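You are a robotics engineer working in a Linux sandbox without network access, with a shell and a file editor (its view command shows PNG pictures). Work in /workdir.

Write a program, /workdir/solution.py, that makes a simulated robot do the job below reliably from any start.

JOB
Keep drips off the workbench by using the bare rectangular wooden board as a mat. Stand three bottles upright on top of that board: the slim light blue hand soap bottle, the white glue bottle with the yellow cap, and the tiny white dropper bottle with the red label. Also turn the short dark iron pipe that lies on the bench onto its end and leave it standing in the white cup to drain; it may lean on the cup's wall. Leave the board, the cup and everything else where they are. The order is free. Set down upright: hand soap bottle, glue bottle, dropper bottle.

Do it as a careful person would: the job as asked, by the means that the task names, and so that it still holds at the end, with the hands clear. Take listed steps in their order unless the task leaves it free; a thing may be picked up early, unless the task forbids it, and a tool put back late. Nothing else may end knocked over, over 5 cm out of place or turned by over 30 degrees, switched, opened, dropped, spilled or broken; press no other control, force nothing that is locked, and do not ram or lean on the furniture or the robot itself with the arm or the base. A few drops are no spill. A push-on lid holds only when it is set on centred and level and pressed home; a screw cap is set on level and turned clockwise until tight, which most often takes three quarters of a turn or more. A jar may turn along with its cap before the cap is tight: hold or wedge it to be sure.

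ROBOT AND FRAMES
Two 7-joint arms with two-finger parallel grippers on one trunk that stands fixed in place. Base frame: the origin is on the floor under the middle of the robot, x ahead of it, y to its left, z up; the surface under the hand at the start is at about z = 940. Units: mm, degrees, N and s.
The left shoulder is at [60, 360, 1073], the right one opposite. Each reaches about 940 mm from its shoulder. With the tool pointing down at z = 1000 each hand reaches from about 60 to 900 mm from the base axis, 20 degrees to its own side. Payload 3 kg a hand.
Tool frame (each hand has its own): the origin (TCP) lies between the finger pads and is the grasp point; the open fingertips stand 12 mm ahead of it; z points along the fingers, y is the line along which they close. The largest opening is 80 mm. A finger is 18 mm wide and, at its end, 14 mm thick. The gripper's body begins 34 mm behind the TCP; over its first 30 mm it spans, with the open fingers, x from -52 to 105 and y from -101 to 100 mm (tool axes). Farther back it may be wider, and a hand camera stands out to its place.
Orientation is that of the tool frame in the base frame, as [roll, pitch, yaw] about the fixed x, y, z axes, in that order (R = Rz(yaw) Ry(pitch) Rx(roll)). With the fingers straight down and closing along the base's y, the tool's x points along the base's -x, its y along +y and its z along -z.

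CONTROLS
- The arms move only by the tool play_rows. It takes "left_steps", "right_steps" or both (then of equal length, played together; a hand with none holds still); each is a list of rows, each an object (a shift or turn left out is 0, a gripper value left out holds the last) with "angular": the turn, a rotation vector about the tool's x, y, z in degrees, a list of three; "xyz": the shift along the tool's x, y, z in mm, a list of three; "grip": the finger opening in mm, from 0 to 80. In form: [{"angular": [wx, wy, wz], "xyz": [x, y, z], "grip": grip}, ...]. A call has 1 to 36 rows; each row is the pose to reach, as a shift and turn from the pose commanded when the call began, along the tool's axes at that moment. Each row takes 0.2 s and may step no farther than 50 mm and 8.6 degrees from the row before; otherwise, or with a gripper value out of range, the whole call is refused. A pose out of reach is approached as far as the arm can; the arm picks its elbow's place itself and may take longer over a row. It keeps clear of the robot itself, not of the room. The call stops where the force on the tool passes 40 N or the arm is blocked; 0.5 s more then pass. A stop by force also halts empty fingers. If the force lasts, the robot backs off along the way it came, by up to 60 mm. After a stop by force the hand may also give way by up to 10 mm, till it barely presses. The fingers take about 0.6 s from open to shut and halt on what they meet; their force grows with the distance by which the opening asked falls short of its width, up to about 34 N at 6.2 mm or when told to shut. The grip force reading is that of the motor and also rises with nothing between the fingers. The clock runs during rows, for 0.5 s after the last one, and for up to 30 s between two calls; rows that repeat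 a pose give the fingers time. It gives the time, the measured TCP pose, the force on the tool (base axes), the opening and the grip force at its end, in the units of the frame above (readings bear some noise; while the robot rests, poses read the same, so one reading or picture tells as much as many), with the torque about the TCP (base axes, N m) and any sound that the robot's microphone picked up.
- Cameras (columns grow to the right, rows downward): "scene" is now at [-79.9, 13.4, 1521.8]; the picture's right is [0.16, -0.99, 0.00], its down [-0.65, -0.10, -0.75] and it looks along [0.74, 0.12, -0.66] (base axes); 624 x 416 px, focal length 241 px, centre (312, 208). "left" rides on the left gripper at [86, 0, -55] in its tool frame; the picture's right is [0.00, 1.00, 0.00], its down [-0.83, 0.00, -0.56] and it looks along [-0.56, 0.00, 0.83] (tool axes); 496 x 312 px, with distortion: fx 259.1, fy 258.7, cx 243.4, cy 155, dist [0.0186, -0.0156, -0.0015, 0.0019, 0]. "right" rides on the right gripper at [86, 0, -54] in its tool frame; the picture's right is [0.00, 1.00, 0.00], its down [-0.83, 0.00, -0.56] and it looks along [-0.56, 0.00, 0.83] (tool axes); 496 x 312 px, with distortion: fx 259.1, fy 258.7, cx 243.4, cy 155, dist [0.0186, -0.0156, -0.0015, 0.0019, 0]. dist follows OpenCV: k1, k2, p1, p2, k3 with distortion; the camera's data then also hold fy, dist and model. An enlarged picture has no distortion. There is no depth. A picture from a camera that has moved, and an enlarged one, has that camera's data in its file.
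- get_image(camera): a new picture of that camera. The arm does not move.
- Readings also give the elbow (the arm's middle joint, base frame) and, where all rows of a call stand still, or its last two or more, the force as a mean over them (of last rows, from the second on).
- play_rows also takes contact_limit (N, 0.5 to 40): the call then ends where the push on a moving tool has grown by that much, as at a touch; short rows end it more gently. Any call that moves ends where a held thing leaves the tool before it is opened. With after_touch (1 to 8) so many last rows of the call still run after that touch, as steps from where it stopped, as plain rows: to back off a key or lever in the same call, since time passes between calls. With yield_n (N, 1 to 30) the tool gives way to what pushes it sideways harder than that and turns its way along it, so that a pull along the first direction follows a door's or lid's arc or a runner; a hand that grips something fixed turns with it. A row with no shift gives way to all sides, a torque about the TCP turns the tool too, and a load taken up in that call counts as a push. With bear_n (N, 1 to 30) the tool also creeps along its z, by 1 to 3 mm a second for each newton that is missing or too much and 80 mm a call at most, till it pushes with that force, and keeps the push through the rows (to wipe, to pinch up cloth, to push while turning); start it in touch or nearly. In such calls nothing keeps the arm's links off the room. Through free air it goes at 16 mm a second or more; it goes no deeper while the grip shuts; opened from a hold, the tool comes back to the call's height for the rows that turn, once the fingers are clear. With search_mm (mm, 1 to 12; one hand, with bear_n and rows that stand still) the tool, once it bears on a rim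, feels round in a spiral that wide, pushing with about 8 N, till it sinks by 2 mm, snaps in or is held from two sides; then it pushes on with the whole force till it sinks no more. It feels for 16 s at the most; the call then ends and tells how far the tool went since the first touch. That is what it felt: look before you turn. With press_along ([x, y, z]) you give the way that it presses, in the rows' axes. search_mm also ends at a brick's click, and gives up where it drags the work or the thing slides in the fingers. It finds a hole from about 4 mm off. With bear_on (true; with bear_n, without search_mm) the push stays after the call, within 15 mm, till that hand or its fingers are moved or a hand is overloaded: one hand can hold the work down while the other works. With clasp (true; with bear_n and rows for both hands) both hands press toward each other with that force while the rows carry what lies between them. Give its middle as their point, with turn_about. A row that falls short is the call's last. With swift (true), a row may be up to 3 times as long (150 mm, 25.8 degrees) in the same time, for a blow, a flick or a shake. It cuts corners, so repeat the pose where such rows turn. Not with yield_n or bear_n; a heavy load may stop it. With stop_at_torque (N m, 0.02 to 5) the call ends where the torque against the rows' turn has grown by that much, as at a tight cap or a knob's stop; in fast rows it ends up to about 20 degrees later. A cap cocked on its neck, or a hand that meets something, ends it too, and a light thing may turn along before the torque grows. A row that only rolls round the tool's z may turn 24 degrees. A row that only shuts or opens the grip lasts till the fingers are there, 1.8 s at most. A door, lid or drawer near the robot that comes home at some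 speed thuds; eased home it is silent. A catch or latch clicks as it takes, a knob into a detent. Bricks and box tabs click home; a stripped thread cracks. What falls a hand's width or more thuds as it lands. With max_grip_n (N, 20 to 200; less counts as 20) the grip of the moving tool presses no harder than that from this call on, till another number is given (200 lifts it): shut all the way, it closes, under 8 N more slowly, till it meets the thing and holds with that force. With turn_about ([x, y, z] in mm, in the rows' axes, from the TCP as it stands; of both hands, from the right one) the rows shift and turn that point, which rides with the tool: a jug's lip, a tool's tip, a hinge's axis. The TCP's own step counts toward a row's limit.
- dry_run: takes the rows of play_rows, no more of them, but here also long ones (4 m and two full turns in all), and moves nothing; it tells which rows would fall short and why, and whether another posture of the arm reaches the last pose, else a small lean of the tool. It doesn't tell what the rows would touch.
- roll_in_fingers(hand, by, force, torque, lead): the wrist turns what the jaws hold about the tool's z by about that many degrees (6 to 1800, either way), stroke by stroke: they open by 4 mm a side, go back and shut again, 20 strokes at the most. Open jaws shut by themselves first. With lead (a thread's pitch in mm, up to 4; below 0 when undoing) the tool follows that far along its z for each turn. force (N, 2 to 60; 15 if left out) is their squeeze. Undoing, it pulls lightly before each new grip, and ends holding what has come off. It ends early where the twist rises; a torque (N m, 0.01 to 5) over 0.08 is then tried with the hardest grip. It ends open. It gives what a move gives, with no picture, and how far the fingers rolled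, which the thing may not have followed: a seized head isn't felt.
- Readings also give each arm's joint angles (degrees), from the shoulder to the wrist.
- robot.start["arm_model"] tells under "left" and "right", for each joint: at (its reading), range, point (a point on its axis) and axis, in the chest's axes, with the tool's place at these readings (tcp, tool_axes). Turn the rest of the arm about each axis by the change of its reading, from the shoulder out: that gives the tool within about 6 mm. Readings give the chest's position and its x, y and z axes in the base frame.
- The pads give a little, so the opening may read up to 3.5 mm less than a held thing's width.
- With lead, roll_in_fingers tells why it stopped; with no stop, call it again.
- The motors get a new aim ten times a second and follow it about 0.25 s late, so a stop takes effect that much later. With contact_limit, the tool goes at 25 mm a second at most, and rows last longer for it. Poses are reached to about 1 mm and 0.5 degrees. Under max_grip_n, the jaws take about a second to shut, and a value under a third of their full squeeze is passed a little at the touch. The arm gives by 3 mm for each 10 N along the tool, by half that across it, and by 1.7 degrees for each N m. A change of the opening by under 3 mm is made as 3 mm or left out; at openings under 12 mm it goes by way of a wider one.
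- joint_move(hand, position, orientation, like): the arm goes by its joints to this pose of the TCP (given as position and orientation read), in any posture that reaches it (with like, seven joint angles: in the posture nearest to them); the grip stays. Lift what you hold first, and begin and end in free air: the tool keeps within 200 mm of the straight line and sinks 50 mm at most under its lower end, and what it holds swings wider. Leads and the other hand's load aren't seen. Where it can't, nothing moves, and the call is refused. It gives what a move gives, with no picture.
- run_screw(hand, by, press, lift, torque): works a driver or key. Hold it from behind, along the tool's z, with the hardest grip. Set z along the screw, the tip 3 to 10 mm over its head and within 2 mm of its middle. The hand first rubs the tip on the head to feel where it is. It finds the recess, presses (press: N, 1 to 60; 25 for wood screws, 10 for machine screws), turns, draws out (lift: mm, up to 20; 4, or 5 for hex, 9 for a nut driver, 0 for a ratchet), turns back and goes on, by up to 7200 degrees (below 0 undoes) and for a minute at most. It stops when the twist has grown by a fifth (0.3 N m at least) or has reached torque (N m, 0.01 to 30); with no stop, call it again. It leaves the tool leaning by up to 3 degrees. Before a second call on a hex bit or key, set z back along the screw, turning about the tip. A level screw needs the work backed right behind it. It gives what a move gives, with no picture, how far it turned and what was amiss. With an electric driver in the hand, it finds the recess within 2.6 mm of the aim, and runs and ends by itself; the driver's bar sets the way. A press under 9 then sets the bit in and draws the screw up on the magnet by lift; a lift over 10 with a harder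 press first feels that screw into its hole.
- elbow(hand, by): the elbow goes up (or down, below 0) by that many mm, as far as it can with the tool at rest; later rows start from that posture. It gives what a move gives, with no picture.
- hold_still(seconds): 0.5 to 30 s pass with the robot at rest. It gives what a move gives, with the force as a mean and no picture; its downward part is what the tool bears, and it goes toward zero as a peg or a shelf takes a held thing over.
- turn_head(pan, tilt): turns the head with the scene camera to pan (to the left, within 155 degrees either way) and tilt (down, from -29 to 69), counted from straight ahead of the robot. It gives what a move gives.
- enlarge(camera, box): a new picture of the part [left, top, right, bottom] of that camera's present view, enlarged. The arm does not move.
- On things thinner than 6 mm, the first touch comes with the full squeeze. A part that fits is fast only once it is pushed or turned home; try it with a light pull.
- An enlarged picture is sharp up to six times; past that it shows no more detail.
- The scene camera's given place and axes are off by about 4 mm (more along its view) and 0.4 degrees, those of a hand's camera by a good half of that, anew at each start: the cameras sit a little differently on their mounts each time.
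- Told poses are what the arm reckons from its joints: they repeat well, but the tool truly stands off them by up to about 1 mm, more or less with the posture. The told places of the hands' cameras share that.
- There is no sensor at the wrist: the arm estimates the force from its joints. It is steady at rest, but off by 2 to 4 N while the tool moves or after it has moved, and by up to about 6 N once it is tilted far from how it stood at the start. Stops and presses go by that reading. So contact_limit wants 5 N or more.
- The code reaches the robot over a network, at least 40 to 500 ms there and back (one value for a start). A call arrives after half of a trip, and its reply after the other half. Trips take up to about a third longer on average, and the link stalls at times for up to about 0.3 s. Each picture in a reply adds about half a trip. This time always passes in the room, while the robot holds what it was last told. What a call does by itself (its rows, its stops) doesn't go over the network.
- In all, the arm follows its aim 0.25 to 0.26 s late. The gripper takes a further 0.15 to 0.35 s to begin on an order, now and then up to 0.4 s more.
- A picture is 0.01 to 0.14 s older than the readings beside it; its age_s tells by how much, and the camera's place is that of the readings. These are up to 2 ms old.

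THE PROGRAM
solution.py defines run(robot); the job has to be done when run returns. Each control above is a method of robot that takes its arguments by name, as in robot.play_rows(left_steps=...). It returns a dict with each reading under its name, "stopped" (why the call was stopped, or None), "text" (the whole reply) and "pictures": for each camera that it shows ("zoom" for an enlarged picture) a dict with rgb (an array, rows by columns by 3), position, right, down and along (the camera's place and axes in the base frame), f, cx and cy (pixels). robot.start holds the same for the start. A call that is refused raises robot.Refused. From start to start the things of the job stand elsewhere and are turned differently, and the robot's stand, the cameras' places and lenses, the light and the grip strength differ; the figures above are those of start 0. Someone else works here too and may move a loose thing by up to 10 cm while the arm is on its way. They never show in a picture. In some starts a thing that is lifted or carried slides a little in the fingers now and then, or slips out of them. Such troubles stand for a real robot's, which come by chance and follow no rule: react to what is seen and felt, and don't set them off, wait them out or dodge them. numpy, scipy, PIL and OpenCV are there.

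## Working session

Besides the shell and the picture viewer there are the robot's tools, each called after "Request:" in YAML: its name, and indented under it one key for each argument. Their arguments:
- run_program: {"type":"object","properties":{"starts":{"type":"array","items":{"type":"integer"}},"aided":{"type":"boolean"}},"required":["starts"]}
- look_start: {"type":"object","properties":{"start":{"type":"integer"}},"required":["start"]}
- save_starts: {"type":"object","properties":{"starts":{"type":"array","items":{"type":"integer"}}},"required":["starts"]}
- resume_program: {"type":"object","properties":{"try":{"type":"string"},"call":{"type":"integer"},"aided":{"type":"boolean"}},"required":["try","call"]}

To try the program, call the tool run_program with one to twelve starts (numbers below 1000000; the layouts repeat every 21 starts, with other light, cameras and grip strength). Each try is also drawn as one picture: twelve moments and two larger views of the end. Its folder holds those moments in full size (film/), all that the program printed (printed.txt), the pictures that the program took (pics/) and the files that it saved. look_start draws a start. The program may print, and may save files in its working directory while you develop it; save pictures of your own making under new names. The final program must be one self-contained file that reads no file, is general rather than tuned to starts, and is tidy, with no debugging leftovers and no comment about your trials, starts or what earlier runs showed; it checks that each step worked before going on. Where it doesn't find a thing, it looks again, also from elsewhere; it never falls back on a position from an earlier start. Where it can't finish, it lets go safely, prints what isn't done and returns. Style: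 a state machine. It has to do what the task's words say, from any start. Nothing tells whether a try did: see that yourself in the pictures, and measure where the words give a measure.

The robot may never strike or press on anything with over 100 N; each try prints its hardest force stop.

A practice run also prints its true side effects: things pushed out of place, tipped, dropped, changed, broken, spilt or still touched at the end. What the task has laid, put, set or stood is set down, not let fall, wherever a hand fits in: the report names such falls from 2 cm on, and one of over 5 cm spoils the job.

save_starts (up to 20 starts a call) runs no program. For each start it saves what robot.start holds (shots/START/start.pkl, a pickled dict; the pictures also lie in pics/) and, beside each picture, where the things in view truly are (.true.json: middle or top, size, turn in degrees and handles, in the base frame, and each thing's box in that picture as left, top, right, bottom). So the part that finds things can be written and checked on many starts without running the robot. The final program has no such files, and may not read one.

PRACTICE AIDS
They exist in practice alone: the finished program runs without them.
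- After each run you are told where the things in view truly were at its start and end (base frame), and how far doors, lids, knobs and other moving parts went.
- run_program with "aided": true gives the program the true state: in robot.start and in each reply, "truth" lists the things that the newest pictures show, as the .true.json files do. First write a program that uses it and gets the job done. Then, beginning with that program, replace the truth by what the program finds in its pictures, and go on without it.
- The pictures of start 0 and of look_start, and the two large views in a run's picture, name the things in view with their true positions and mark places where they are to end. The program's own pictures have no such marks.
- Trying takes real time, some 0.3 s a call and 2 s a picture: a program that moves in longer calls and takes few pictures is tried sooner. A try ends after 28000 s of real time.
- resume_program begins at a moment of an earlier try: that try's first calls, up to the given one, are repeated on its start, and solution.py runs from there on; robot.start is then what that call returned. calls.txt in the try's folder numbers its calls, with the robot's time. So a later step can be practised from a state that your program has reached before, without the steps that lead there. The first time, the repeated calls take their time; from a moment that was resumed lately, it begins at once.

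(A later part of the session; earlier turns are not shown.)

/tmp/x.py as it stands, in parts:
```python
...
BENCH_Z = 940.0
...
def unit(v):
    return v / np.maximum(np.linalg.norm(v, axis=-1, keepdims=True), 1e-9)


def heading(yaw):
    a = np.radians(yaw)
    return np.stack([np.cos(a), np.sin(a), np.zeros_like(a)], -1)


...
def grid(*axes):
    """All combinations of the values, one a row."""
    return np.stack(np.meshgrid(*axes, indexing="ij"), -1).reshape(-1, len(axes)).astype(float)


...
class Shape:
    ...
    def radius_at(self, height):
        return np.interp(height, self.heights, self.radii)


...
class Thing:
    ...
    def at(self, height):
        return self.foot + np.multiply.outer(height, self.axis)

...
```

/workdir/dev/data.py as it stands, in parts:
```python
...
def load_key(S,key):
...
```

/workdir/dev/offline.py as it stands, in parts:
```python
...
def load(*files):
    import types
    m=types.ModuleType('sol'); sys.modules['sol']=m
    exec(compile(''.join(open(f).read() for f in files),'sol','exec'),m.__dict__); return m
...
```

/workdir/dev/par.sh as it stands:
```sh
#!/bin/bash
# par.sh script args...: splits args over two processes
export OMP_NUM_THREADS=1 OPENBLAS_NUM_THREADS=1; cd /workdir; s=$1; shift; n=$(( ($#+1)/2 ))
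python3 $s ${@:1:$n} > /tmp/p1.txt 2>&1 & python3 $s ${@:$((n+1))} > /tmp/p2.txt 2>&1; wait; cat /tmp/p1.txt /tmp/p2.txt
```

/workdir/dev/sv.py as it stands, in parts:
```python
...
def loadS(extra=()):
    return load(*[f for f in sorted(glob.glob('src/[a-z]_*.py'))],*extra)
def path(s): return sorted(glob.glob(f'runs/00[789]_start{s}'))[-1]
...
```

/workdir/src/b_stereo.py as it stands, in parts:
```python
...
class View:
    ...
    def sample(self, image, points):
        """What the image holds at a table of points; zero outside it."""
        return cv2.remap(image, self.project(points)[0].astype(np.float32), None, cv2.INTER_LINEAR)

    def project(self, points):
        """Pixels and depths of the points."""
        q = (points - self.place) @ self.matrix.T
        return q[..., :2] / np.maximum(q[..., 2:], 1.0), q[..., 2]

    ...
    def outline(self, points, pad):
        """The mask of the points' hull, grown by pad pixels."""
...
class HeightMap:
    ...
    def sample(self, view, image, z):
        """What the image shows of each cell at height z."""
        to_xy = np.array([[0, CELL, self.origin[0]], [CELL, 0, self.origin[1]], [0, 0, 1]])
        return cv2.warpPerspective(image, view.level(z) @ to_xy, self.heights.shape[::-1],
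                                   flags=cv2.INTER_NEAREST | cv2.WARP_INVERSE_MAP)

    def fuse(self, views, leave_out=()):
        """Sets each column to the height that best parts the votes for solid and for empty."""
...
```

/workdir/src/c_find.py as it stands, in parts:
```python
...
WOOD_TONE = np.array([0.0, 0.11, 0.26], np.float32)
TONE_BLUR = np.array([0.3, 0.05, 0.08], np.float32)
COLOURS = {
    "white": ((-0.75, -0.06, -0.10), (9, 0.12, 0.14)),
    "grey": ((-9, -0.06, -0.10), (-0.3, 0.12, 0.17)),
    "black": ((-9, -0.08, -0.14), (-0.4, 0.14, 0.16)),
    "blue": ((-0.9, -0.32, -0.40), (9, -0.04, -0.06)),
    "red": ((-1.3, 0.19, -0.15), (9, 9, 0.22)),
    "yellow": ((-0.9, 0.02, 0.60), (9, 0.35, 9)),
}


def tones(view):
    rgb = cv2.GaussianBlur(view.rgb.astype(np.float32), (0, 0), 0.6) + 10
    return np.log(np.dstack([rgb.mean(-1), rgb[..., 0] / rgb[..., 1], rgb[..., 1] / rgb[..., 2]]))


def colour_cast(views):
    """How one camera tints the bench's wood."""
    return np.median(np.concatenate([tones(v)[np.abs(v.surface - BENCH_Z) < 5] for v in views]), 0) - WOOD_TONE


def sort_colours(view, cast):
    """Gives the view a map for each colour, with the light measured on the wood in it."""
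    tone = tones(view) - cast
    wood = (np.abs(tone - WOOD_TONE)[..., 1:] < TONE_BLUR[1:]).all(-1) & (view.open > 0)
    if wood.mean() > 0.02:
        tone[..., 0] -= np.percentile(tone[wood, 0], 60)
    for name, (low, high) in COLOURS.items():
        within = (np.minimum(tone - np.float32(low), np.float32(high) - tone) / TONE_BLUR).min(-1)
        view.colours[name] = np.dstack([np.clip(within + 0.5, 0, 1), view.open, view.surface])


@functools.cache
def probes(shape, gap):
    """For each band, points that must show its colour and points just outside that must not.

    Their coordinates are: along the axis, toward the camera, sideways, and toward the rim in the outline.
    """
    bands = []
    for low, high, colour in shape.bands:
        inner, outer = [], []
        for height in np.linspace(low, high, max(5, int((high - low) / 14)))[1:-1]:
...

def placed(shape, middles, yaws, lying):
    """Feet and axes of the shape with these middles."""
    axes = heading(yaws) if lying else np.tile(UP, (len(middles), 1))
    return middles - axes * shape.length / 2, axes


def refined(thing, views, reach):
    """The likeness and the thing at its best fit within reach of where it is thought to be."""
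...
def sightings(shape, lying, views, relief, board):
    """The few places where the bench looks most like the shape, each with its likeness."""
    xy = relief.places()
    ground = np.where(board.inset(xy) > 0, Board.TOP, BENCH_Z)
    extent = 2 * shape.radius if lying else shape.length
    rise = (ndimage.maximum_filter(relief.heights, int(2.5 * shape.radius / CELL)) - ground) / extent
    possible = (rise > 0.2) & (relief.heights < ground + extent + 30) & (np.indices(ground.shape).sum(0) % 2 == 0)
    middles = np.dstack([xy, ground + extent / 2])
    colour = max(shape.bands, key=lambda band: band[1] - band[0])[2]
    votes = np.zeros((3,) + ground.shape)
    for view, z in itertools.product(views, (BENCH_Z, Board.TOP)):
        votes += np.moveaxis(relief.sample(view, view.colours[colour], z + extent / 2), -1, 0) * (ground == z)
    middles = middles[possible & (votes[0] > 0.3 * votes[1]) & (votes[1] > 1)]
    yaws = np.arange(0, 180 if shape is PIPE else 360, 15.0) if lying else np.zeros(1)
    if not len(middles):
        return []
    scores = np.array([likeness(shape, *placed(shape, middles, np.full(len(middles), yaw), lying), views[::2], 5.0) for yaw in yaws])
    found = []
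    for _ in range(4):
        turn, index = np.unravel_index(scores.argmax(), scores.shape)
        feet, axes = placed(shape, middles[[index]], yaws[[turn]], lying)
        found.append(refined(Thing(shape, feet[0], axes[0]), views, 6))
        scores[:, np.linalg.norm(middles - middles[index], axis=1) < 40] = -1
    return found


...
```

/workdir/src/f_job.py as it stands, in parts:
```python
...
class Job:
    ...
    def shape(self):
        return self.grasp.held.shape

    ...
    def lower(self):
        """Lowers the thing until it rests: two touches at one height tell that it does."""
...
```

View /workdir/dev/m1.png

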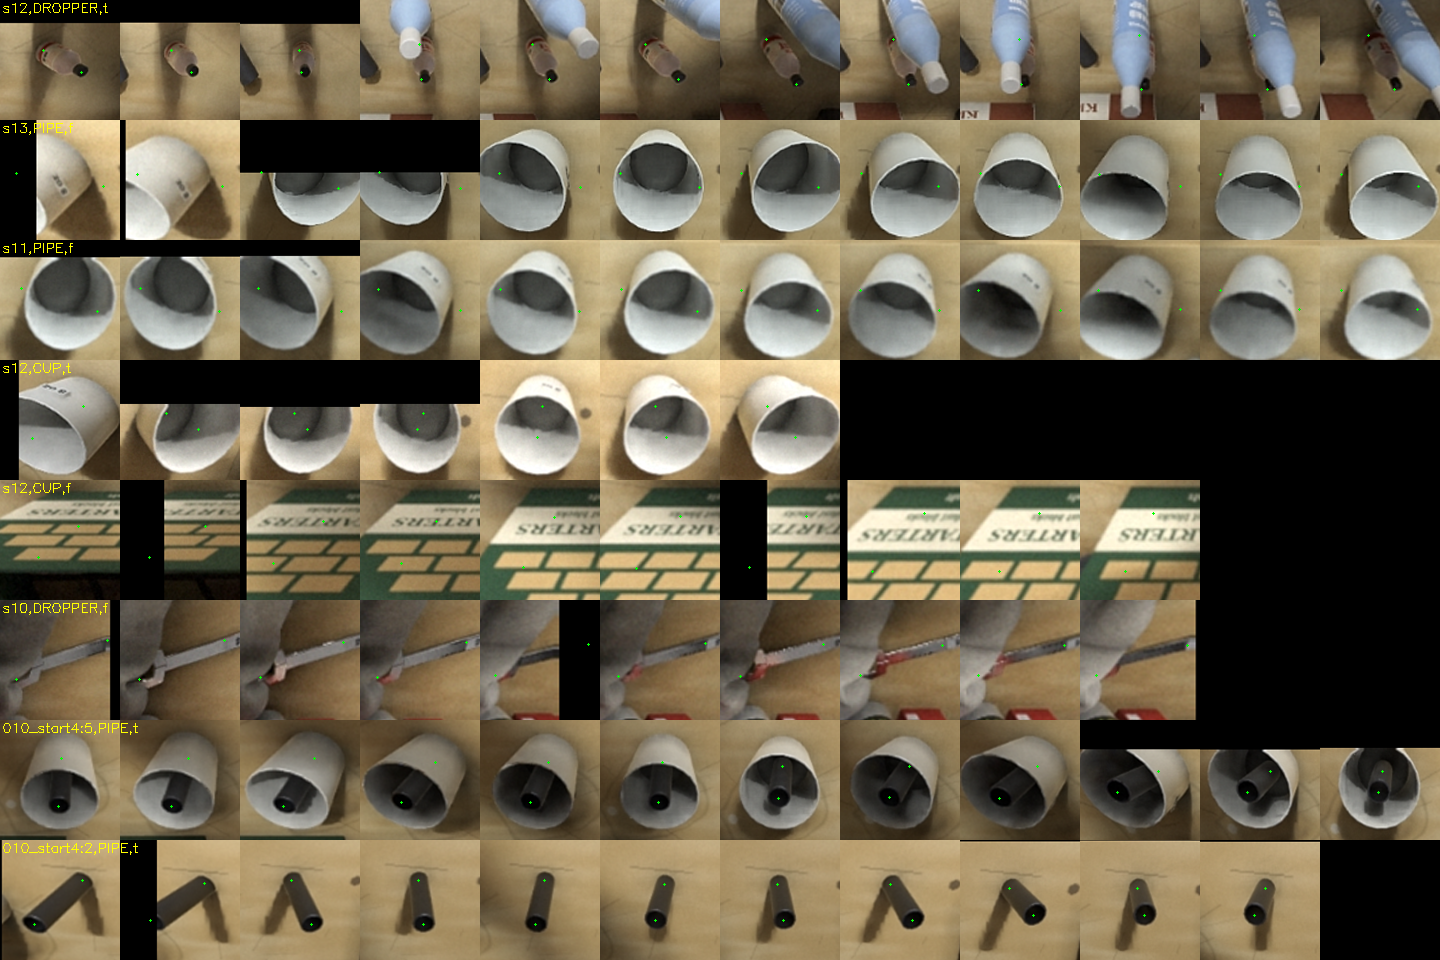

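```bash
cd /workdir; export OMP_NUM_THREADS=1 OPENBLAS_NUM_THREADS=1
cat > dev/t4.py <<'E'
import sys; sys.path.insert(0,'dev')
from data import *
S=loadS(); np.set_printoptions(precision=2,suppress=True,linewidth=200)
# tone statistics of the true things, relative to local wood
rows={}
for s in sys.argv[1:]:
    V,T,near,b,th,casts=load_key(S,s)
    for v in V:
        t=S.tones(v)-casts[v.camera]
        wood=((np.abs(t-S.WOOD_TONE)[...,1:]<np.array([.08,.14])).all(-1)&(v.open>0)&(v.surface<985)&(v.surface>0)).astype('f4')
        g=np.percentile(t[wood>0,0],60) if wood.mean()>.02 else 0
        loc=(cv2.GaussianBlur(t[...,0]*wood,(0,0),14)+.03*g)/(cv2.GaussianBlur(wood,(0,0),14)+.03)
        v.t=np.dstack([t[...,0]-g,t[...,0]-loc,t[...,1],t[...,2]]).astype('f4')
    for sh,tr in th.items():
        if sh is S.PIPE and np.linalg.norm(tr.foot-th[S.CUP].foot)<40: continue
        _,t=S.refined(tr,V,4)
        for k,(lo,hi,col) in enumerate(sh.bands):
            vals=[]
            for v in V:
                sight=S.unit(v.place-t.middle); side=np.cross(t.axis,sight); front=np.cross(S.unit(side),t.axis)
                if np.linalg.norm(side)<.4: continue
                h=np.linspace(lo,hi,7)[2:-2]; r=sh.radius_at(h)[:,None]
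                P=np.concatenate([t.at(h)+r*(np.cos(a)*front+np.sin(a)*S.unit(side)) for a in (-.6,0,.6)])[None]
                c=v.sample(v.colours['white'],P)[0]; ok=(c[:,1]>.99)&(abs(c[:,2]-P[0,:,2])<15)
                vals.append(v.sample(v.t,P)[0][ok])
            vals=np.concatenate(vals)
            if len(vals)>20: rows.setdefault((sh.name[:4],'U' if t.upright else 'L',k,col),[]).append((s,np.median(vals,0)))
pickle.dump(rows,open(f'/tmp/t4_{sys.argv[1]}.pkl','wb'))
E
rm -f /tmp/t4_*; dev/par.sh dev/t4.py $(for i in $(seq 0 20); do echo s$i; done) 010_start0:{6,7} 010_start4:{2,8}
python3 - <<'E'
import pickle,glob,numpy as np
np.set_printoptions(precision=2,suppress=True,linewidth=200)
R={}
for f in glob.glob('/tmp/t4_*'):
    for k,v in pickle.load(open(f,'rb')).items(): R.setdefault(k,[]).extend(v)
for k,v in sorted(R.items()):
    a=np.array([x[1] for x in v]); print(k,len(a),' | '.join(f'{n} {a[:,i].min():.2f} {np.median(a[:,i]):.2f} {a[:,i].max():.2f}' for i,n in enumerate(['Lg','Lloc','rg','gb'])))
E
```

```text
('cup', 'U', 0, 'white') 22 Lg -0.42 -0.05 0.16 | Lloc 0.06 0.14 0.23 | rg 0.01 0.03 0.06 | gb 0.04 0.06 0.12
('cup', 'U', 1, 'white') 25 Lg -0.14 0.08 0.27 | Lloc 0.23 0.33 0.46 | rg -0.01 0.01 0.03 | gb 0.00 0.04 0.06
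('drop', 'U', 0, 'white') 25 Lg -0.69 -0.11 0.05 | Lloc -0.49 -0.03 0.03 | rg 0.10 0.12 0.33 | gb 0.08 0.12 0.23
('drop', 'U', 1, 'red') 25 Lg -0.63 -0.34 -0.09 | Lloc -0.31 -0.23 -0.08 | rg 0.30 0.39 0.59 | gb 0.04 0.08 0.21
('drop', 'U', 2, 'white') 25 Lg -0.28 0.22 0.30 | Lloc -0.03 0.35 0.49 | rg 0.04 0.06 0.15 | gb -0.00 0.02 0.15
('drop', 'U', 3, 'black') 25 Lg -1.36 -0.92 -0.40 | Lloc -0.92 -0.66 -0.02 | rg 0.04 0.09 0.12 | gb 0.02 0.08 0.14
('glue', 'U', 0, 'white') 22 Lg -1.04 -0.05 0.14 | Lloc -0.13 0.14 0.21 | rg 0.02 0.04 0.08 | gb 0.04 0.07 0.16
('glue', 'U', 1, 'grey') 22 Lg -1.42 -0.78 -0.53 | Lloc -0.73 -0.56 -0.38 | rg 0.04 0.06 0.09 | gb 0.04 0.10 0.18
('glue', 'U', 2, 'white') 25 Lg -0.15 0.13 0.33 | Lloc 0.31 0.48 0.71 | rg -0.02 0.01 0.03 | gb -0.01 0.02 0.06
('glue', 'U', 3, 'yellow') 25 Lg -0.42 -0.18 -0.06 | Lloc -0.10 0.22 0.47 | rg 0.19 0.20 0.23 | gb 1.26 1.53 1.81
('hand', 'U', 0, 'blue') 25 Lg -0.66 -0.11 0.12 | Lloc -0.26 0.06 0.17 | rg -0.11 -0.09 -0.03 | gb -0.15 -0.11 -0.06
('hand', 'U', 1, 'white') 25 Lg -0.16 0.27 0.43 | Lloc 0.38 0.46 0.71 | rg -0.02 -0.00 0.03 | gb -0.03 -0.01 0.01
('hand', 'U', 2, 'blue') 25 Lg -0.27 0.07 0.17 | Lloc 0.24 0.35 0.71 | rg -0.18 -0.14 -0.12 | gb -0.24 -0.19 -0.16
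('hand', 'U', 3, 'white') 25 Lg -0.12 0.15 0.31 | Lloc 0.10 0.52 0.78 | rg -0.01 0.01 0.02 | gb 0.00 0.02 0.03
('iron', 'L', 0, 'black') 23 Lg -1.20 -0.94 -0.57 | Lloc -0.86 -0.73 -0.37 | rg -0.03 0.02 0.05 | gb -0.08 -0.01 0.04
('iron', 'L', 1, 'black') 23 Lg -1.35 -0.96 -0.52 | Lloc -0.85 -0.73 -0.34 | rg -0.03 0.02 0.06 | gb -0.07 -0.01 0.02
('iron', 'U', 0, 'black') 1 Lg -0.89 -0.89 -0.89 | Lloc -0.63 -0.63 -0.63 | rg 0.09 0.09 0.09 | gb 0.16 0.16 0.16
('iron', 'U', 1, 'black') 1 Lg -0.88 -0.88 -0.88 | Lloc -0.68 -0.68 -0.68 | rg 0.08 0.08 0.08 | gb 0.13 0.13 0.13
```

```bash
cd /workdir; export OMP_NUM_THREADS=1 OPENBLAS_NUM_THREADS=1
cp src/c_find.py /tmp/c_find_old.py
python3 - <<'E'
p='src/c_find.py'; s=open(p).read()
old=s[s.index("COLOURS = {"):s.index("def placed(")]
new='''COLOURS = {
    "white": ((-0.45, -0.06, -0.10), (9, 0.16, 0.17)),
    "grey": ((-9, -0.06, -0.10), (-0.15, 0.14, 0.19)),
    "black": ((-9, -0.08, -0.14), (-0.25, 0.15, 0.20)),
    "blue": ((-0.6, -0.32, -0.40), (9, -0.01, -0.02)),
    "red": ((-1.0, 0.19, -0.15), (9, 9, 0.25)),
    "yellow": ((-0.6, 0.02, 0.60), (9, 0.35, 9)),
}


def tones(view):
    rgb = cv2.GaussianBlur(view.rgb.astype(np.float32), (0, 0), 0.6) + 10
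    return np.log(np.dstack([rgb.mean(-1), rgb[..., 0] / rgb[..., 1], rgb[..., 1] / rgb[..., 2]]))


def colour_cast(views):
    """How one camera tints the bench's wood."""
    return np.median(np.concatenate([tones(v)[np.abs(v.surface - BENCH_Z) < 5] for v in views]), 0) - WOOD_TONE


def sort_colours(view, cast):
    """Gives the view a map for each colour, with the light measured on the wood nearby."""
    tone = tones(view) - cast
    wood = np.float32((np.abs(tone - WOOD_TONE)[..., 1:] < TONE_BLUR[1:] * 1.4).all(-1) & (view.open > 0))
    light = np.percentile(tone[wood > 0, 0], 60) if wood.mean() > 0.02 else 0
    near, count = (cv2.GaussianBlur(image, (0, 0), 14) for image in (tone[..., 0] * wood, wood))
    view.tones = tone / TONE_BLUR
    tone[..., 0] -= (near + 0.05 * light) / (count + 0.05)
    for name, (low, high) in COLOURS.items():
        within = (np.minimum(tone - np.float32(low), np.float32(high) - tone) / TONE_BLUR).min(-1)
        view.colours[name] = np.dstack([np.clip(within + 0.5, 0, 1), view.open, view.surface])


@functools.cache
def probes(shape, gap):
    """For each band, rows of points: well inside the outline, just inside it and just outside it.

    Their coordinates are: along the axis, toward the camera, sideways, and toward the rim in the outline.
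    """
    bands = []
    for low, high, colour in shape.bands:
        points = []
        for height, side in grid(np.linspace(low, high, max(4, int((high - low) / 14)))[1:-1], (-1, 1)):
            radius = shape.radius_at(height)
            across = (radius / 4, max(radius - gap, radius / 3), radius + gap)
            points.append([(height, np.sqrt(max(radius ** 2 - x ** 2, 0)), side * x, 0) for x in across])
        for end, way in ((0, -1), (shape.length, 1)):
            for cos, sin, _ in heading(np.array([-55.0, -20, 20, 55])) if end in (low, high) else ():
                outs = 0.7 * gap * np.array([-1.3, -1, 1])
                points.append([(end + way * out, 0, radius * sin, -way * radius * cos)
                               for out, radius in zip(outs, shape.radius_at(end) + outs)])
        bands.append((colour, np.array(points, np.float32).swapaxes(0, 1)))
    return bands


def evidence(shape, feet, axes, views, gap):
    bands = probes(shape, gap)
    sums = np.zeros((len(bands), 6, len(feet)))
    for view in views:
        sight = unit(view.place - feet - axes * shape.length / 2)
        side = np.cross(axes, sight)
        front = np.cross(unit(side), axes)
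        basis = np.stack([axes, front, unit(side), front * np.sign((axes * sight).sum(1, keepdims=True))], 1)
        for total, (colour, local) in zip(sums, bands):
            points = feet[:, None] + local.reshape(-1, 4) @ basis
            pixels = view.project(points)[0].astype(np.float32)
            shown, seen, surface, *tone = np.concatenate([cv2.remap(image, pixels, None, cv2.INTER_LINEAR) for image in
                                                          (view.colours[colour], view.tones)], -1).T.reshape(6, 3, -1, len(feet))
            ahead = surface - points[..., 2].T.reshape(surface.shape)
            seen = ((seen > 0.99) & (ahead < 25)).all(0) * np.linalg.norm(side, axis=1)
            contrast = np.sqrt(sum((t[1] - t[2]) ** 2 for t in tone))
            measured = surface[0] > 0
            total += [(part * seen).mean(0) for part in (1, shown[:2].mean(0), shown[2], np.minimum(contrast / 2, 1), measured, measured & (np.abs(ahead[0]) < 10))]
    return sums


def likeness(shape, feet, axes, views, gap):
    """How well the views show the shape at each of the places, from 0 to 1."""
    seen, inside, outside, edge, measured, solid = evidence(shape, feet, axes, views, gap).swapaxes(0, 1)
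    prior = 0.03 * len(views)
    inside, edge = (inside + prior / 4) / (seen + prior), (edge + prior / 3) / (seen + prior)
    shares = np.sqrt([high - low for low, high, _ in shape.bands])
    return np.exp(shares @ np.log(0.02 + inside * edge) / shares.sum())


'''
s=s.replace(old,new)
s=s.replace("middles = middles[possible & (votes[0] > 0.3 * votes[1]) & (votes[1] > 1)]","middles = middles[possible & (votes[0] > 0.2 * votes[1]) & (votes[1] > 1)]")
open(p,'w').write(s)
E
cat > dev/pool.py <<'E'
import sys; sys.path.insert(0,'dev')
from data import *
S=loadS(); out=[]
for s in sys.argv[1:]:
    V,T,near,b,th,casts=load_key(S,s); t=time.time()
    M=S.HeightMap(np.array([near,-700.]),np.zeros((170,350),'f4')); M.fuse(V); ax,ay=T["drain auger box"]["centre"][:2]
    for sh,tr in th.items():
        F=[f for ly in ((False,True) if sh is not S.CUP else (False,)) for f in S.sightings(sh,ly,V,M,b)]
        hit=any(np.linalg.norm(f[1].middle-tr.middle)<8 for f in F)
        F=[(0,f) for f in F if np.linalg.norm(f[1].middle-tr.middle)>=25]+[(1,S.refined(tr,V,6))]
        for lab,(sc,f) in F:
            out.append(dict(s=s,sh=sh.name[:4],lab=lab,hit=hit,sc=sc,up=f.upright,pos=f.middle-[ax-801,ay+36,0],err=np.linalg.norm(f.middle-tr.middle),incup=np.linalg.norm((f.middle-th[S.CUP].middle)[:2])<60 and sh is not S.CUP,
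              ev=S.evidence(sh,f.foot[None],f.axis[None],V,2.0)[...,0],ev6=S.evidence(sh,f.foot[None],f.axis[None],V,4.0)[...,0],w=np.sqrt([h-l for l,h,_ in sh.bands])))
    print(s,round(time.time()-t),end=', ')
pickle.dump(out,open(f'/tmp/pool_{sys.argv[1]}.pkl','wb'))
E
rm -f /tmp/pool_*; time dev/par.sh dev/pool.py $(for i in $(seq 0 20); do echo s$i; done) 010_start0:{6,7} 010_start4:{2,8}
```

```text
s0 25, s1 28, s2 29, s3 27, s4 24, s5 27, s6 23, s7 25, s8 26, s9 28, s10 25, s11 27, s12 24, s13 28, s14 26, s15 28, s16 25, s17 27, s18 26, s19 23, s20 26, 010_start0:6 24, 010_start0:7 25, 010_start4:2 25, 010_start4:8 25, 
real	6m2.692s
user	11m27.133s
sys	0m2.039s
```

```bash
cd /workdir; cat > dev/poolstat.py <<'E'
import pickle,glob,numpy as np
np.set_printoptions(precision=2,suppress=True,linewidth=200)
P=[e for f in glob.glob('/tmp/pool_*') for e in pickle.load(open(f,'rb'))]
P=[e for e in P if not e['incup'] and e['pos'][0]>505]
def feats(e,key='ev',pr=.72):
    seen,ins,out,edge,meas,sol=e[key].T; w=e['w']/e['w'].sum()
    gm=lambda x: np.exp(w@np.log(.02+x))
    return dict(col=gm((ins+pr/4)/(seen+pr)),out=gm(1-.9*(out+pr/4)/(seen+pr)),edge=gm((edge+pr/3)/(seen+pr)),sol=(w@sol+pr/4)/(w@meas+pr),seen=w@seen)
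for e in P: e['f']=feats(e)
print('not hit',[(e['s'],e['sh']) for e in P if e['lab'] and not e['hit']])
print('err',{sh:np.percentile([e['err'] for e in P if e['lab'] and e['sh']==sh],[50,90,100]) for sh in ('hand','glue','drop','iron','cup')})
for sh in ('hand','glue','drop','iron','cup'):
    T=[e for e in P if e['sh']==sh and e['lab']]
    print(sh,' '.join(f"{k} {np.percentile([e['f'][k] for e in T],[0,10,50])}" for k in T[0]['f']))
for name,fn in {'c*e':lambda f:f['col']*f['edge'],'c*e*s':lambda f:f['col']*f['edge']*f['sol'],'c*e*s^.5':lambda f:f['col']*f['edge']*f['sol']**.5,'c*e*o*s':lambda f:f['col']*f['edge']*f['sol']*f['out'],'c*e2*s':lambda f:f['col']*f['edge']**2*f['sol'],'c*e*o*s^.5':lambda f:f['col']*f['edge']*f['sol']**.5*f['out']}.items():
    o=name
    for sh in ('hand','glue','drop','iron','cup'):
        t=sorted((fn(e['f']),e['s']) for e in P if e['sh']==sh and e['lab']); f=sorted((fn(e['f']),e['s'],e['pos']) for e in P if e['sh']==sh and not e['lab'])
        o+=f' | {sh} T {t[0][0]:.2f},{t[1][0]:.2f},{t[len(t)//2][0]:.2f} F {f[-1][0]:.2f},{f[-3][0]:.2f}'
    print(o)
fn=lambda f:f['col']*f['edge']*f['sol']
for sh in ('glue','drop','iron','cup'):
    for e in sorted([e for e in P if e['sh']==sh and not e['lab']],key=lambda e:-fn(e['f']))[:3]: print(sh,e['s'],e['up'],e['pos'].round(),{k:round(float(v),2) for k,v in e['f'].items()})
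E
python3 dev/poolstat.py
```

```text
not hit [('s20', 'cup'), ('010_start4:8', 'cup'), ('s1', 'cup'), ('s4', 'cup'), ('s5', 'cup'), ('s10', 'cup'), ('s11', 'cup'), ('s12', 'cup')]
err {'hand': array([1.7 , 3.66, 4.65]), 'glue': array([1.79, 3.9 , 6.22]), 'drop': array([2.13, 3.8 , 5.26]), 'iron': array([2.68, 3.36, 5.  ]), 'cup': array([2.  , 3.66, 4.23])}
hand col [0.72 0.75 0.82] out [0.56 0.61 0.8 ] edge [0.71 0.81 0.91] sol [0.65 0.72 0.75] seen [ 4.83  7.74 11.23]
glue col [0.64 0.65 0.79] out [0.65 0.7  0.87] edge [0.65 0.71 0.85] sol [0.62 0.65 0.77] seen [3.24 5.36 7.66]
drop col [0.35 0.64 0.7 ] out [0.66 0.86 0.91] edge [0.74 0.8  0.85] sol [0.55 0.65 0.84] seen [ 3.7   4.65 10.64]
iron col [0.47 0.69 0.78] out [0.81 0.85 0.89] edge [0.82 0.85 0.92] sol [0.5  0.54 0.62] seen [ 6.36 10.72 12.28]
cup col [0.68 0.78 0.83] out [0.51 0.58 0.63] edge [0.53 0.63 0.67] sol [0.53 0.61 0.67] seen [2.04 3.71 4.78]
c*e | hand T 0.60,0.63,0.73 F 0.38,0.27 | glue T 0.41,0.43,0.67 F 0.34,0.32 | drop T 0.28,0.49,0.59 F 0.46,0.46 | iron T 0.41,0.55,0.73 F 0.64,0.63 | cup T 0.36,0.44,0.56 F 0.47,0.46
c*e*s | hand T 0.41,0.45,0.55 F 0.19,0.18 | glue T 0.31,0.34,0.47 F 0.20,0.19 | drop T 0.16,0.28,0.49 F 0.25,0.23 | iron T 0.25,0.32,0.47 F 0.52,0.48 | cup T 0.24,0.29,0.38 F 0.35,0.32
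c*e*s^.5 | hand T 0.51,0.52,0.63 F 0.22,0.22 | glue T 0.36,0.38,0.56 F 0.25,0.25 | drop T 0.21,0.38,0.56 F 0.32,0.32 | iron T 0.32,0.44,0.57 F 0.55,0.54 | cup T 0.29,0.36,0.46 F 0.40,0.38
c*e*o*s | hand T 0.23,0.27,0.46 F 0.11,0.11 | glue T 0.20,0.24,0.43 F 0.14,0.12 | drop T 0.15,0.26,0.43 F 0.16,0.14 | iron T 0.25,0.30,0.41 F 0.30,0.28 | cup T 0.15,0.17,0.24 F 0.17,0.15
c*e2*s | hand T 0.29,0.37,0.49 F 0.10,0.09 | glue T 0.20,0.23,0.40 F 0.12,0.11 | drop T 0.13,0.22,0.43 F 0.15,0.14 | iron T 0.22,0.27,0.43 F 0.34,0.33 | cup T 0.13,0.18,0.25 F 0.19,0.16
c*e*o*s^.5 | hand T 0.28,0.31,0.51 F 0.13,0.13 | glue T 0.24,0.27,0.49 F 0.18,0.16 | drop T 0.20,0.32,0.48 F 0.20,0.19 | iron T 0.32,0.40,0.51 F 0.32,0.31 | cup T 0.19,0.21,0.29 F 0.21,0.19
glue s14 False [799. 748. 958.] {'col': 0.55, 'out': 0.63, 'edge': 0.57, 'sol': 0.63, 'seen': 1.85}
glue s7 False [802. 748. 958.] {'col': 0.56, 'out': 0.69, 'edge': 0.56, 'sol': 0.63, 'seen': 1.84}
glue s3 False [799. 742. 958.] {'col': 0.5, 'out': 0.71, 'edge': 0.64, 'sol': 0.59, 'seen': 1.65}
drop s9 False [711. 548. 952.] {'col': 0.67, 'out': 0.62, 'edge': 0.59, 'sol': 0.64, 'seen': 7.03}
drop s20 False [710. 549. 952.] {'col': 0.68, 'out': 0.62, 'edge': 0.59, 'sol': 0.58, 'seen': 6.81}
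drop s8 False [711. 545. 952.] {'col': 0.7, 'out': 0.58, 'edge': 0.65, 'sol': 0.5, 'seen': 6.51}
iron s10 False [1004.  -56.  953.] {'col': 0.92, 'out': 0.42, 'edge': 0.63, 'sol': 0.9, 'seen': 12.99}
iron s0 False [1001.  -65.  953.] {'col': 0.88, 'out': 0.53, 'edge': 0.66, 'sol': 0.86, 'seen': 13.52}
iron s5 False [1008.  -65.  953.] {'col': 0.87, 'out': 0.5, 'edge': 0.71, 'sol': 0.79, 'seen': 12.44}
cup 010_start4:2 True [886. 212. 988.] {'col': 0.9, 'out': 0.43, 'edge': 0.52, 'sol': 0.75, 'seen': 6.62}
cup s17 True [885. 210. 988.] {'col': 0.94, 'out': 0.38, 'edge': 0.48, 'sol': 0.74, 'seen': 8.02}
cup s19 True [883. 243. 988.] {'col': 0.81, 'out': 0.54, 'edge': 0.58, 'sol': 0.69, 'seen': 4.74}
```

```bash
cd /workdir; sed -i "s/for e in P: e\['f'\]=feats(e)/import sys\nfor e in P: e['f']=feats(e,sys.argv[1])/" dev/poolstat.py
python3 - <<'E'
p='/workdir/dev/poolstat.py'; s=open(p).read()
a=s.index("{'c*e':"); b=s.index(".items():\n    o=name")
s=s[:a]+"{k:eval('lambda f:'+k.replace('c',\"f['Col']\").replace('e',\"f['Edge']\").replace('o*',\"f['out']*\").replace('s',\"f['sol']\").lower()) for k in ['c*e*o*s','c*e*o**2*s','c*e*o**2*s**.5','c*e**2*o*s','c*e**2*o**2*s','c*e*o**2*1']}"+s[b:]
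s=s.replace("fn=lambda f:f['col']*f['edge']*f['sol']\n","fn=lambda f:f['col']*f['edge']*f['sol']*f['out']**2\n")
open(p,'w').write(s)
E
python3 dev/poolstat.py ev | sed -n '8,13p';  python3 dev/poolstat.py ev6 | tail -n +3
```

```text
c*e*o*s | hand T 0.23,0.27,0.46 F 0.11,0.11 | glue T 0.20,0.24,0.43 F 0.14,0.12 | drop T 0.15,0.26,0.43 F 0.16,0.14 | iron T 0.25,0.30,0.41 F 0.30,0.28 | cup T 0.15,0.17,0.24 F 0.17,0.15
c*e*o**2*s | hand T 0.13,0.15,0.37 F 0.07,0.06 | glue T 0.13,0.17,0.38 F 0.10,0.08 | drop T 0.15,0.20,0.38 F 0.10,0.10 | iron T 0.25,0.27,0.36 F 0.23,0.22 | cup T 0.09,0.10,0.15 F 0.11,0.11
c*e*o**2*s**.5 | hand T 0.16,0.18,0.41 F 0.09,0.08 | glue T 0.15,0.19,0.42 F 0.13,0.11 | drop T 0.19,0.21,0.43 F 0.13,0.13 | iron T 0.32,0.36,0.45 F 0.24,0.23 | cup T 0.12,0.12,0.18 F 0.14,0.14
c*e**2*o*s | hand T 0.16,0.21,0.40 F 0.06,0.05 | glue T 0.13,0.16,0.35 F 0.09,0.07 | drop T 0.12,0.20,0.37 F 0.09,0.09 | iron T 0.22,0.25,0.38 F 0.21,0.20 | cup T 0.08,0.11,0.16 F 0.10,0.10
c*e**2*o**2*s | hand T 0.09,0.12,0.33 F 0.04,0.04 | glue T 0.09,0.11,0.30 F 0.06,0.05 | drop T 0.11,0.15,0.33 F 0.07,0.07 | iron T 0.22,0.23,0.33 F 0.16,0.15 | cup T 0.05,0.06,0.10 F 0.07,0.07
c*e*o**2*1 | hand T 0.20,0.21,0.48 F 0.13,0.12 | glue T 0.18,0.21,0.49 F 0.16,0.15 | drop T 0.23,0.25,0.48 F 0.20,0.19 | iron T 0.40,0.45,0.59 F 0.27,0.26 | cup T 0.15,0.15,0.22 F 0.25,0.18
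hand col [0.82 0.87 0.91] out [0.68 0.75 0.93] edge [0.82 0.88 0.94] sol [0.65 0.72 0.76] seen [ 4.66  7.66 11.17]
glue col [0.68 0.71 0.86] out [0.8  0.85 0.98] edge [0.7  0.79 0.93] sol [0.63 0.66 0.78] seen [3.35 5.37 7.56]
drop col [0.37 0.68 0.76] out [0.74 0.95 0.98] edge [0.88 0.9  0.95] sol [0.55 0.65 0.84] seen [ 3.72  4.44 10.55]
iron col [0.71 0.78 0.91] out [0.94 0.96 0.98] edge [0.93 0.96 0.98] sol [0.51 0.54 0.62] seen [ 6.36 10.59 12.05]
cup col [0.7  0.79 0.85] out [0.78 0.84 0.9 ] edge [0.65 0.79 0.85] sol [0.51 0.57 0.66] seen [1.96 3.73 4.81]
c*e*o*s | hand T 0.34,0.42,0.61 F 0.14,0.13 | glue T 0.29,0.33,0.56 F 0.17,0.16 | drop T 0.18,0.33,0.57 F 0.19,0.18 | iron T 0.40,0.44,0.54 F 0.43,0.40 | cup T 0.23,0.29,0.42 F 0.23,0.22
c*e*o**2*s | hand T 0.23,0.30,0.56 F 0.09,0.09 | glue T 0.23,0.28,0.56 F 0.13,0.12 | drop T 0.18,0.32,0.55 F 0.15,0.14 | iron T 0.40,0.43,0.53 F 0.37,0.34 | cup T 0.18,0.24,0.38 F 0.16,0.16
c*e*o**2*s**.5 | hand T 0.29,0.35,0.64 F 0.12,0.11 | glue T 0.27,0.31,0.63 F 0.17,0.15 | drop T 0.24,0.35,0.61 F 0.19,0.19 | iron T 0.52,0.58,0.68 F 0.39,0.37 | cup T 0.22,0.30,0.47 F 0.20,0.19
c*e**2*o*s | hand T 0.28,0.37,0.59 F 0.09,0.08 | glue T 0.20,0.24,0.52 F 0.10,0.10 | drop T 0.16,0.29,0.54 F 0.14,0.14 | iron T 0.38,0.42,0.53 F 0.35,0.32 | cup T 0.15,0.21,0.36 F 0.17,0.16
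c*e**2*o**2*s | hand T 0.19,0.26,0.53 F 0.06,0.05 | glue T 0.16,0.20,0.52 F 0.08,0.08 | drop T 0.16,0.29,0.53 F 0.12,0.11 | iron T 0.38,0.42,0.52 F 0.30,0.27 | cup T 0.12,0.18,0.33 F 0.13,0.12
c*e*o**2*1 | hand T 0.36,0.40,0.74 F 0.18,0.16 | glue T 0.30,0.35,0.74 F 0.24,0.21 | drop T 0.31,0.37,0.67 F 0.28,0.26 | iron T 0.66,0.68,0.88 F 0.42,0.41 | cup T 0.28,0.38,0.56 F 0.31,0.24
glue s7 False [802. 748. 958.] {'col': 0.55, 'out': 0.79, 'edge': 0.61, 'sol': 0.64, 'seen': 1.86}
glue s3 False [799. 742. 958.] {'col': 0.5, 'out': 0.77, 'edge': 0.65, 'sol': 0.62, 'seen': 1.75}
glue s14 False [799. 748. 958.] {'col': 0.54, 'out': 0.75, 'edge': 0.61, 'sol': 0.63, 'seen': 1.81}
drop s5 False [740. 510. 952.] {'col': 0.54, 'out': 0.78, 'edge': 0.74, 'sol': 0.61, 'seen': 4.92}
drop s20 False [742. 520. 952.] {'col': 0.5, 'out': 0.81, 'edge': 0.78, 'sol': 0.59, 'seen': 4.93}
drop s16 False [745. 533. 952.] {'col': 0.47, 'out': 0.82, 'edge': 0.8, 'sol': 0.57, 'seen': 5.09}
iron s14 True [1009.   -6.  990.] {'col': 0.69, 'out': 0.86, 'edge': 0.82, 'sol': 0.89, 'seen': 6.35}
iron s10 True [1011.  -11.  990.] {'col': 0.72, 'out': 0.84, 'edge': 0.81, 'sol': 0.87, 'seen': 6.89}
iron s18 True [1011.   -9.  990.] {'col': 0.71, 'out': 0.85, 'edge': 0.79, 'sol': 0.83, 'seen': 6.48}
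cup s7 True [1042. -137.  988.] {'col': 0.58, 'out': 0.74, 'edge': 0.8, 'sol': 0.63, 'seen': 8.17}
cup s18 True [1042. -140.  988.] {'col': 0.56, 'out': 0.76, 'edge': 0.75, 'sol': 0.66, 'seen': 8.61}
cup s3 True [1042. -137.  988.] {'col': 0.56, 'out': 0.76, 'edge': 0.74, 'sol': 0.67, 'seen': 8.61}
```

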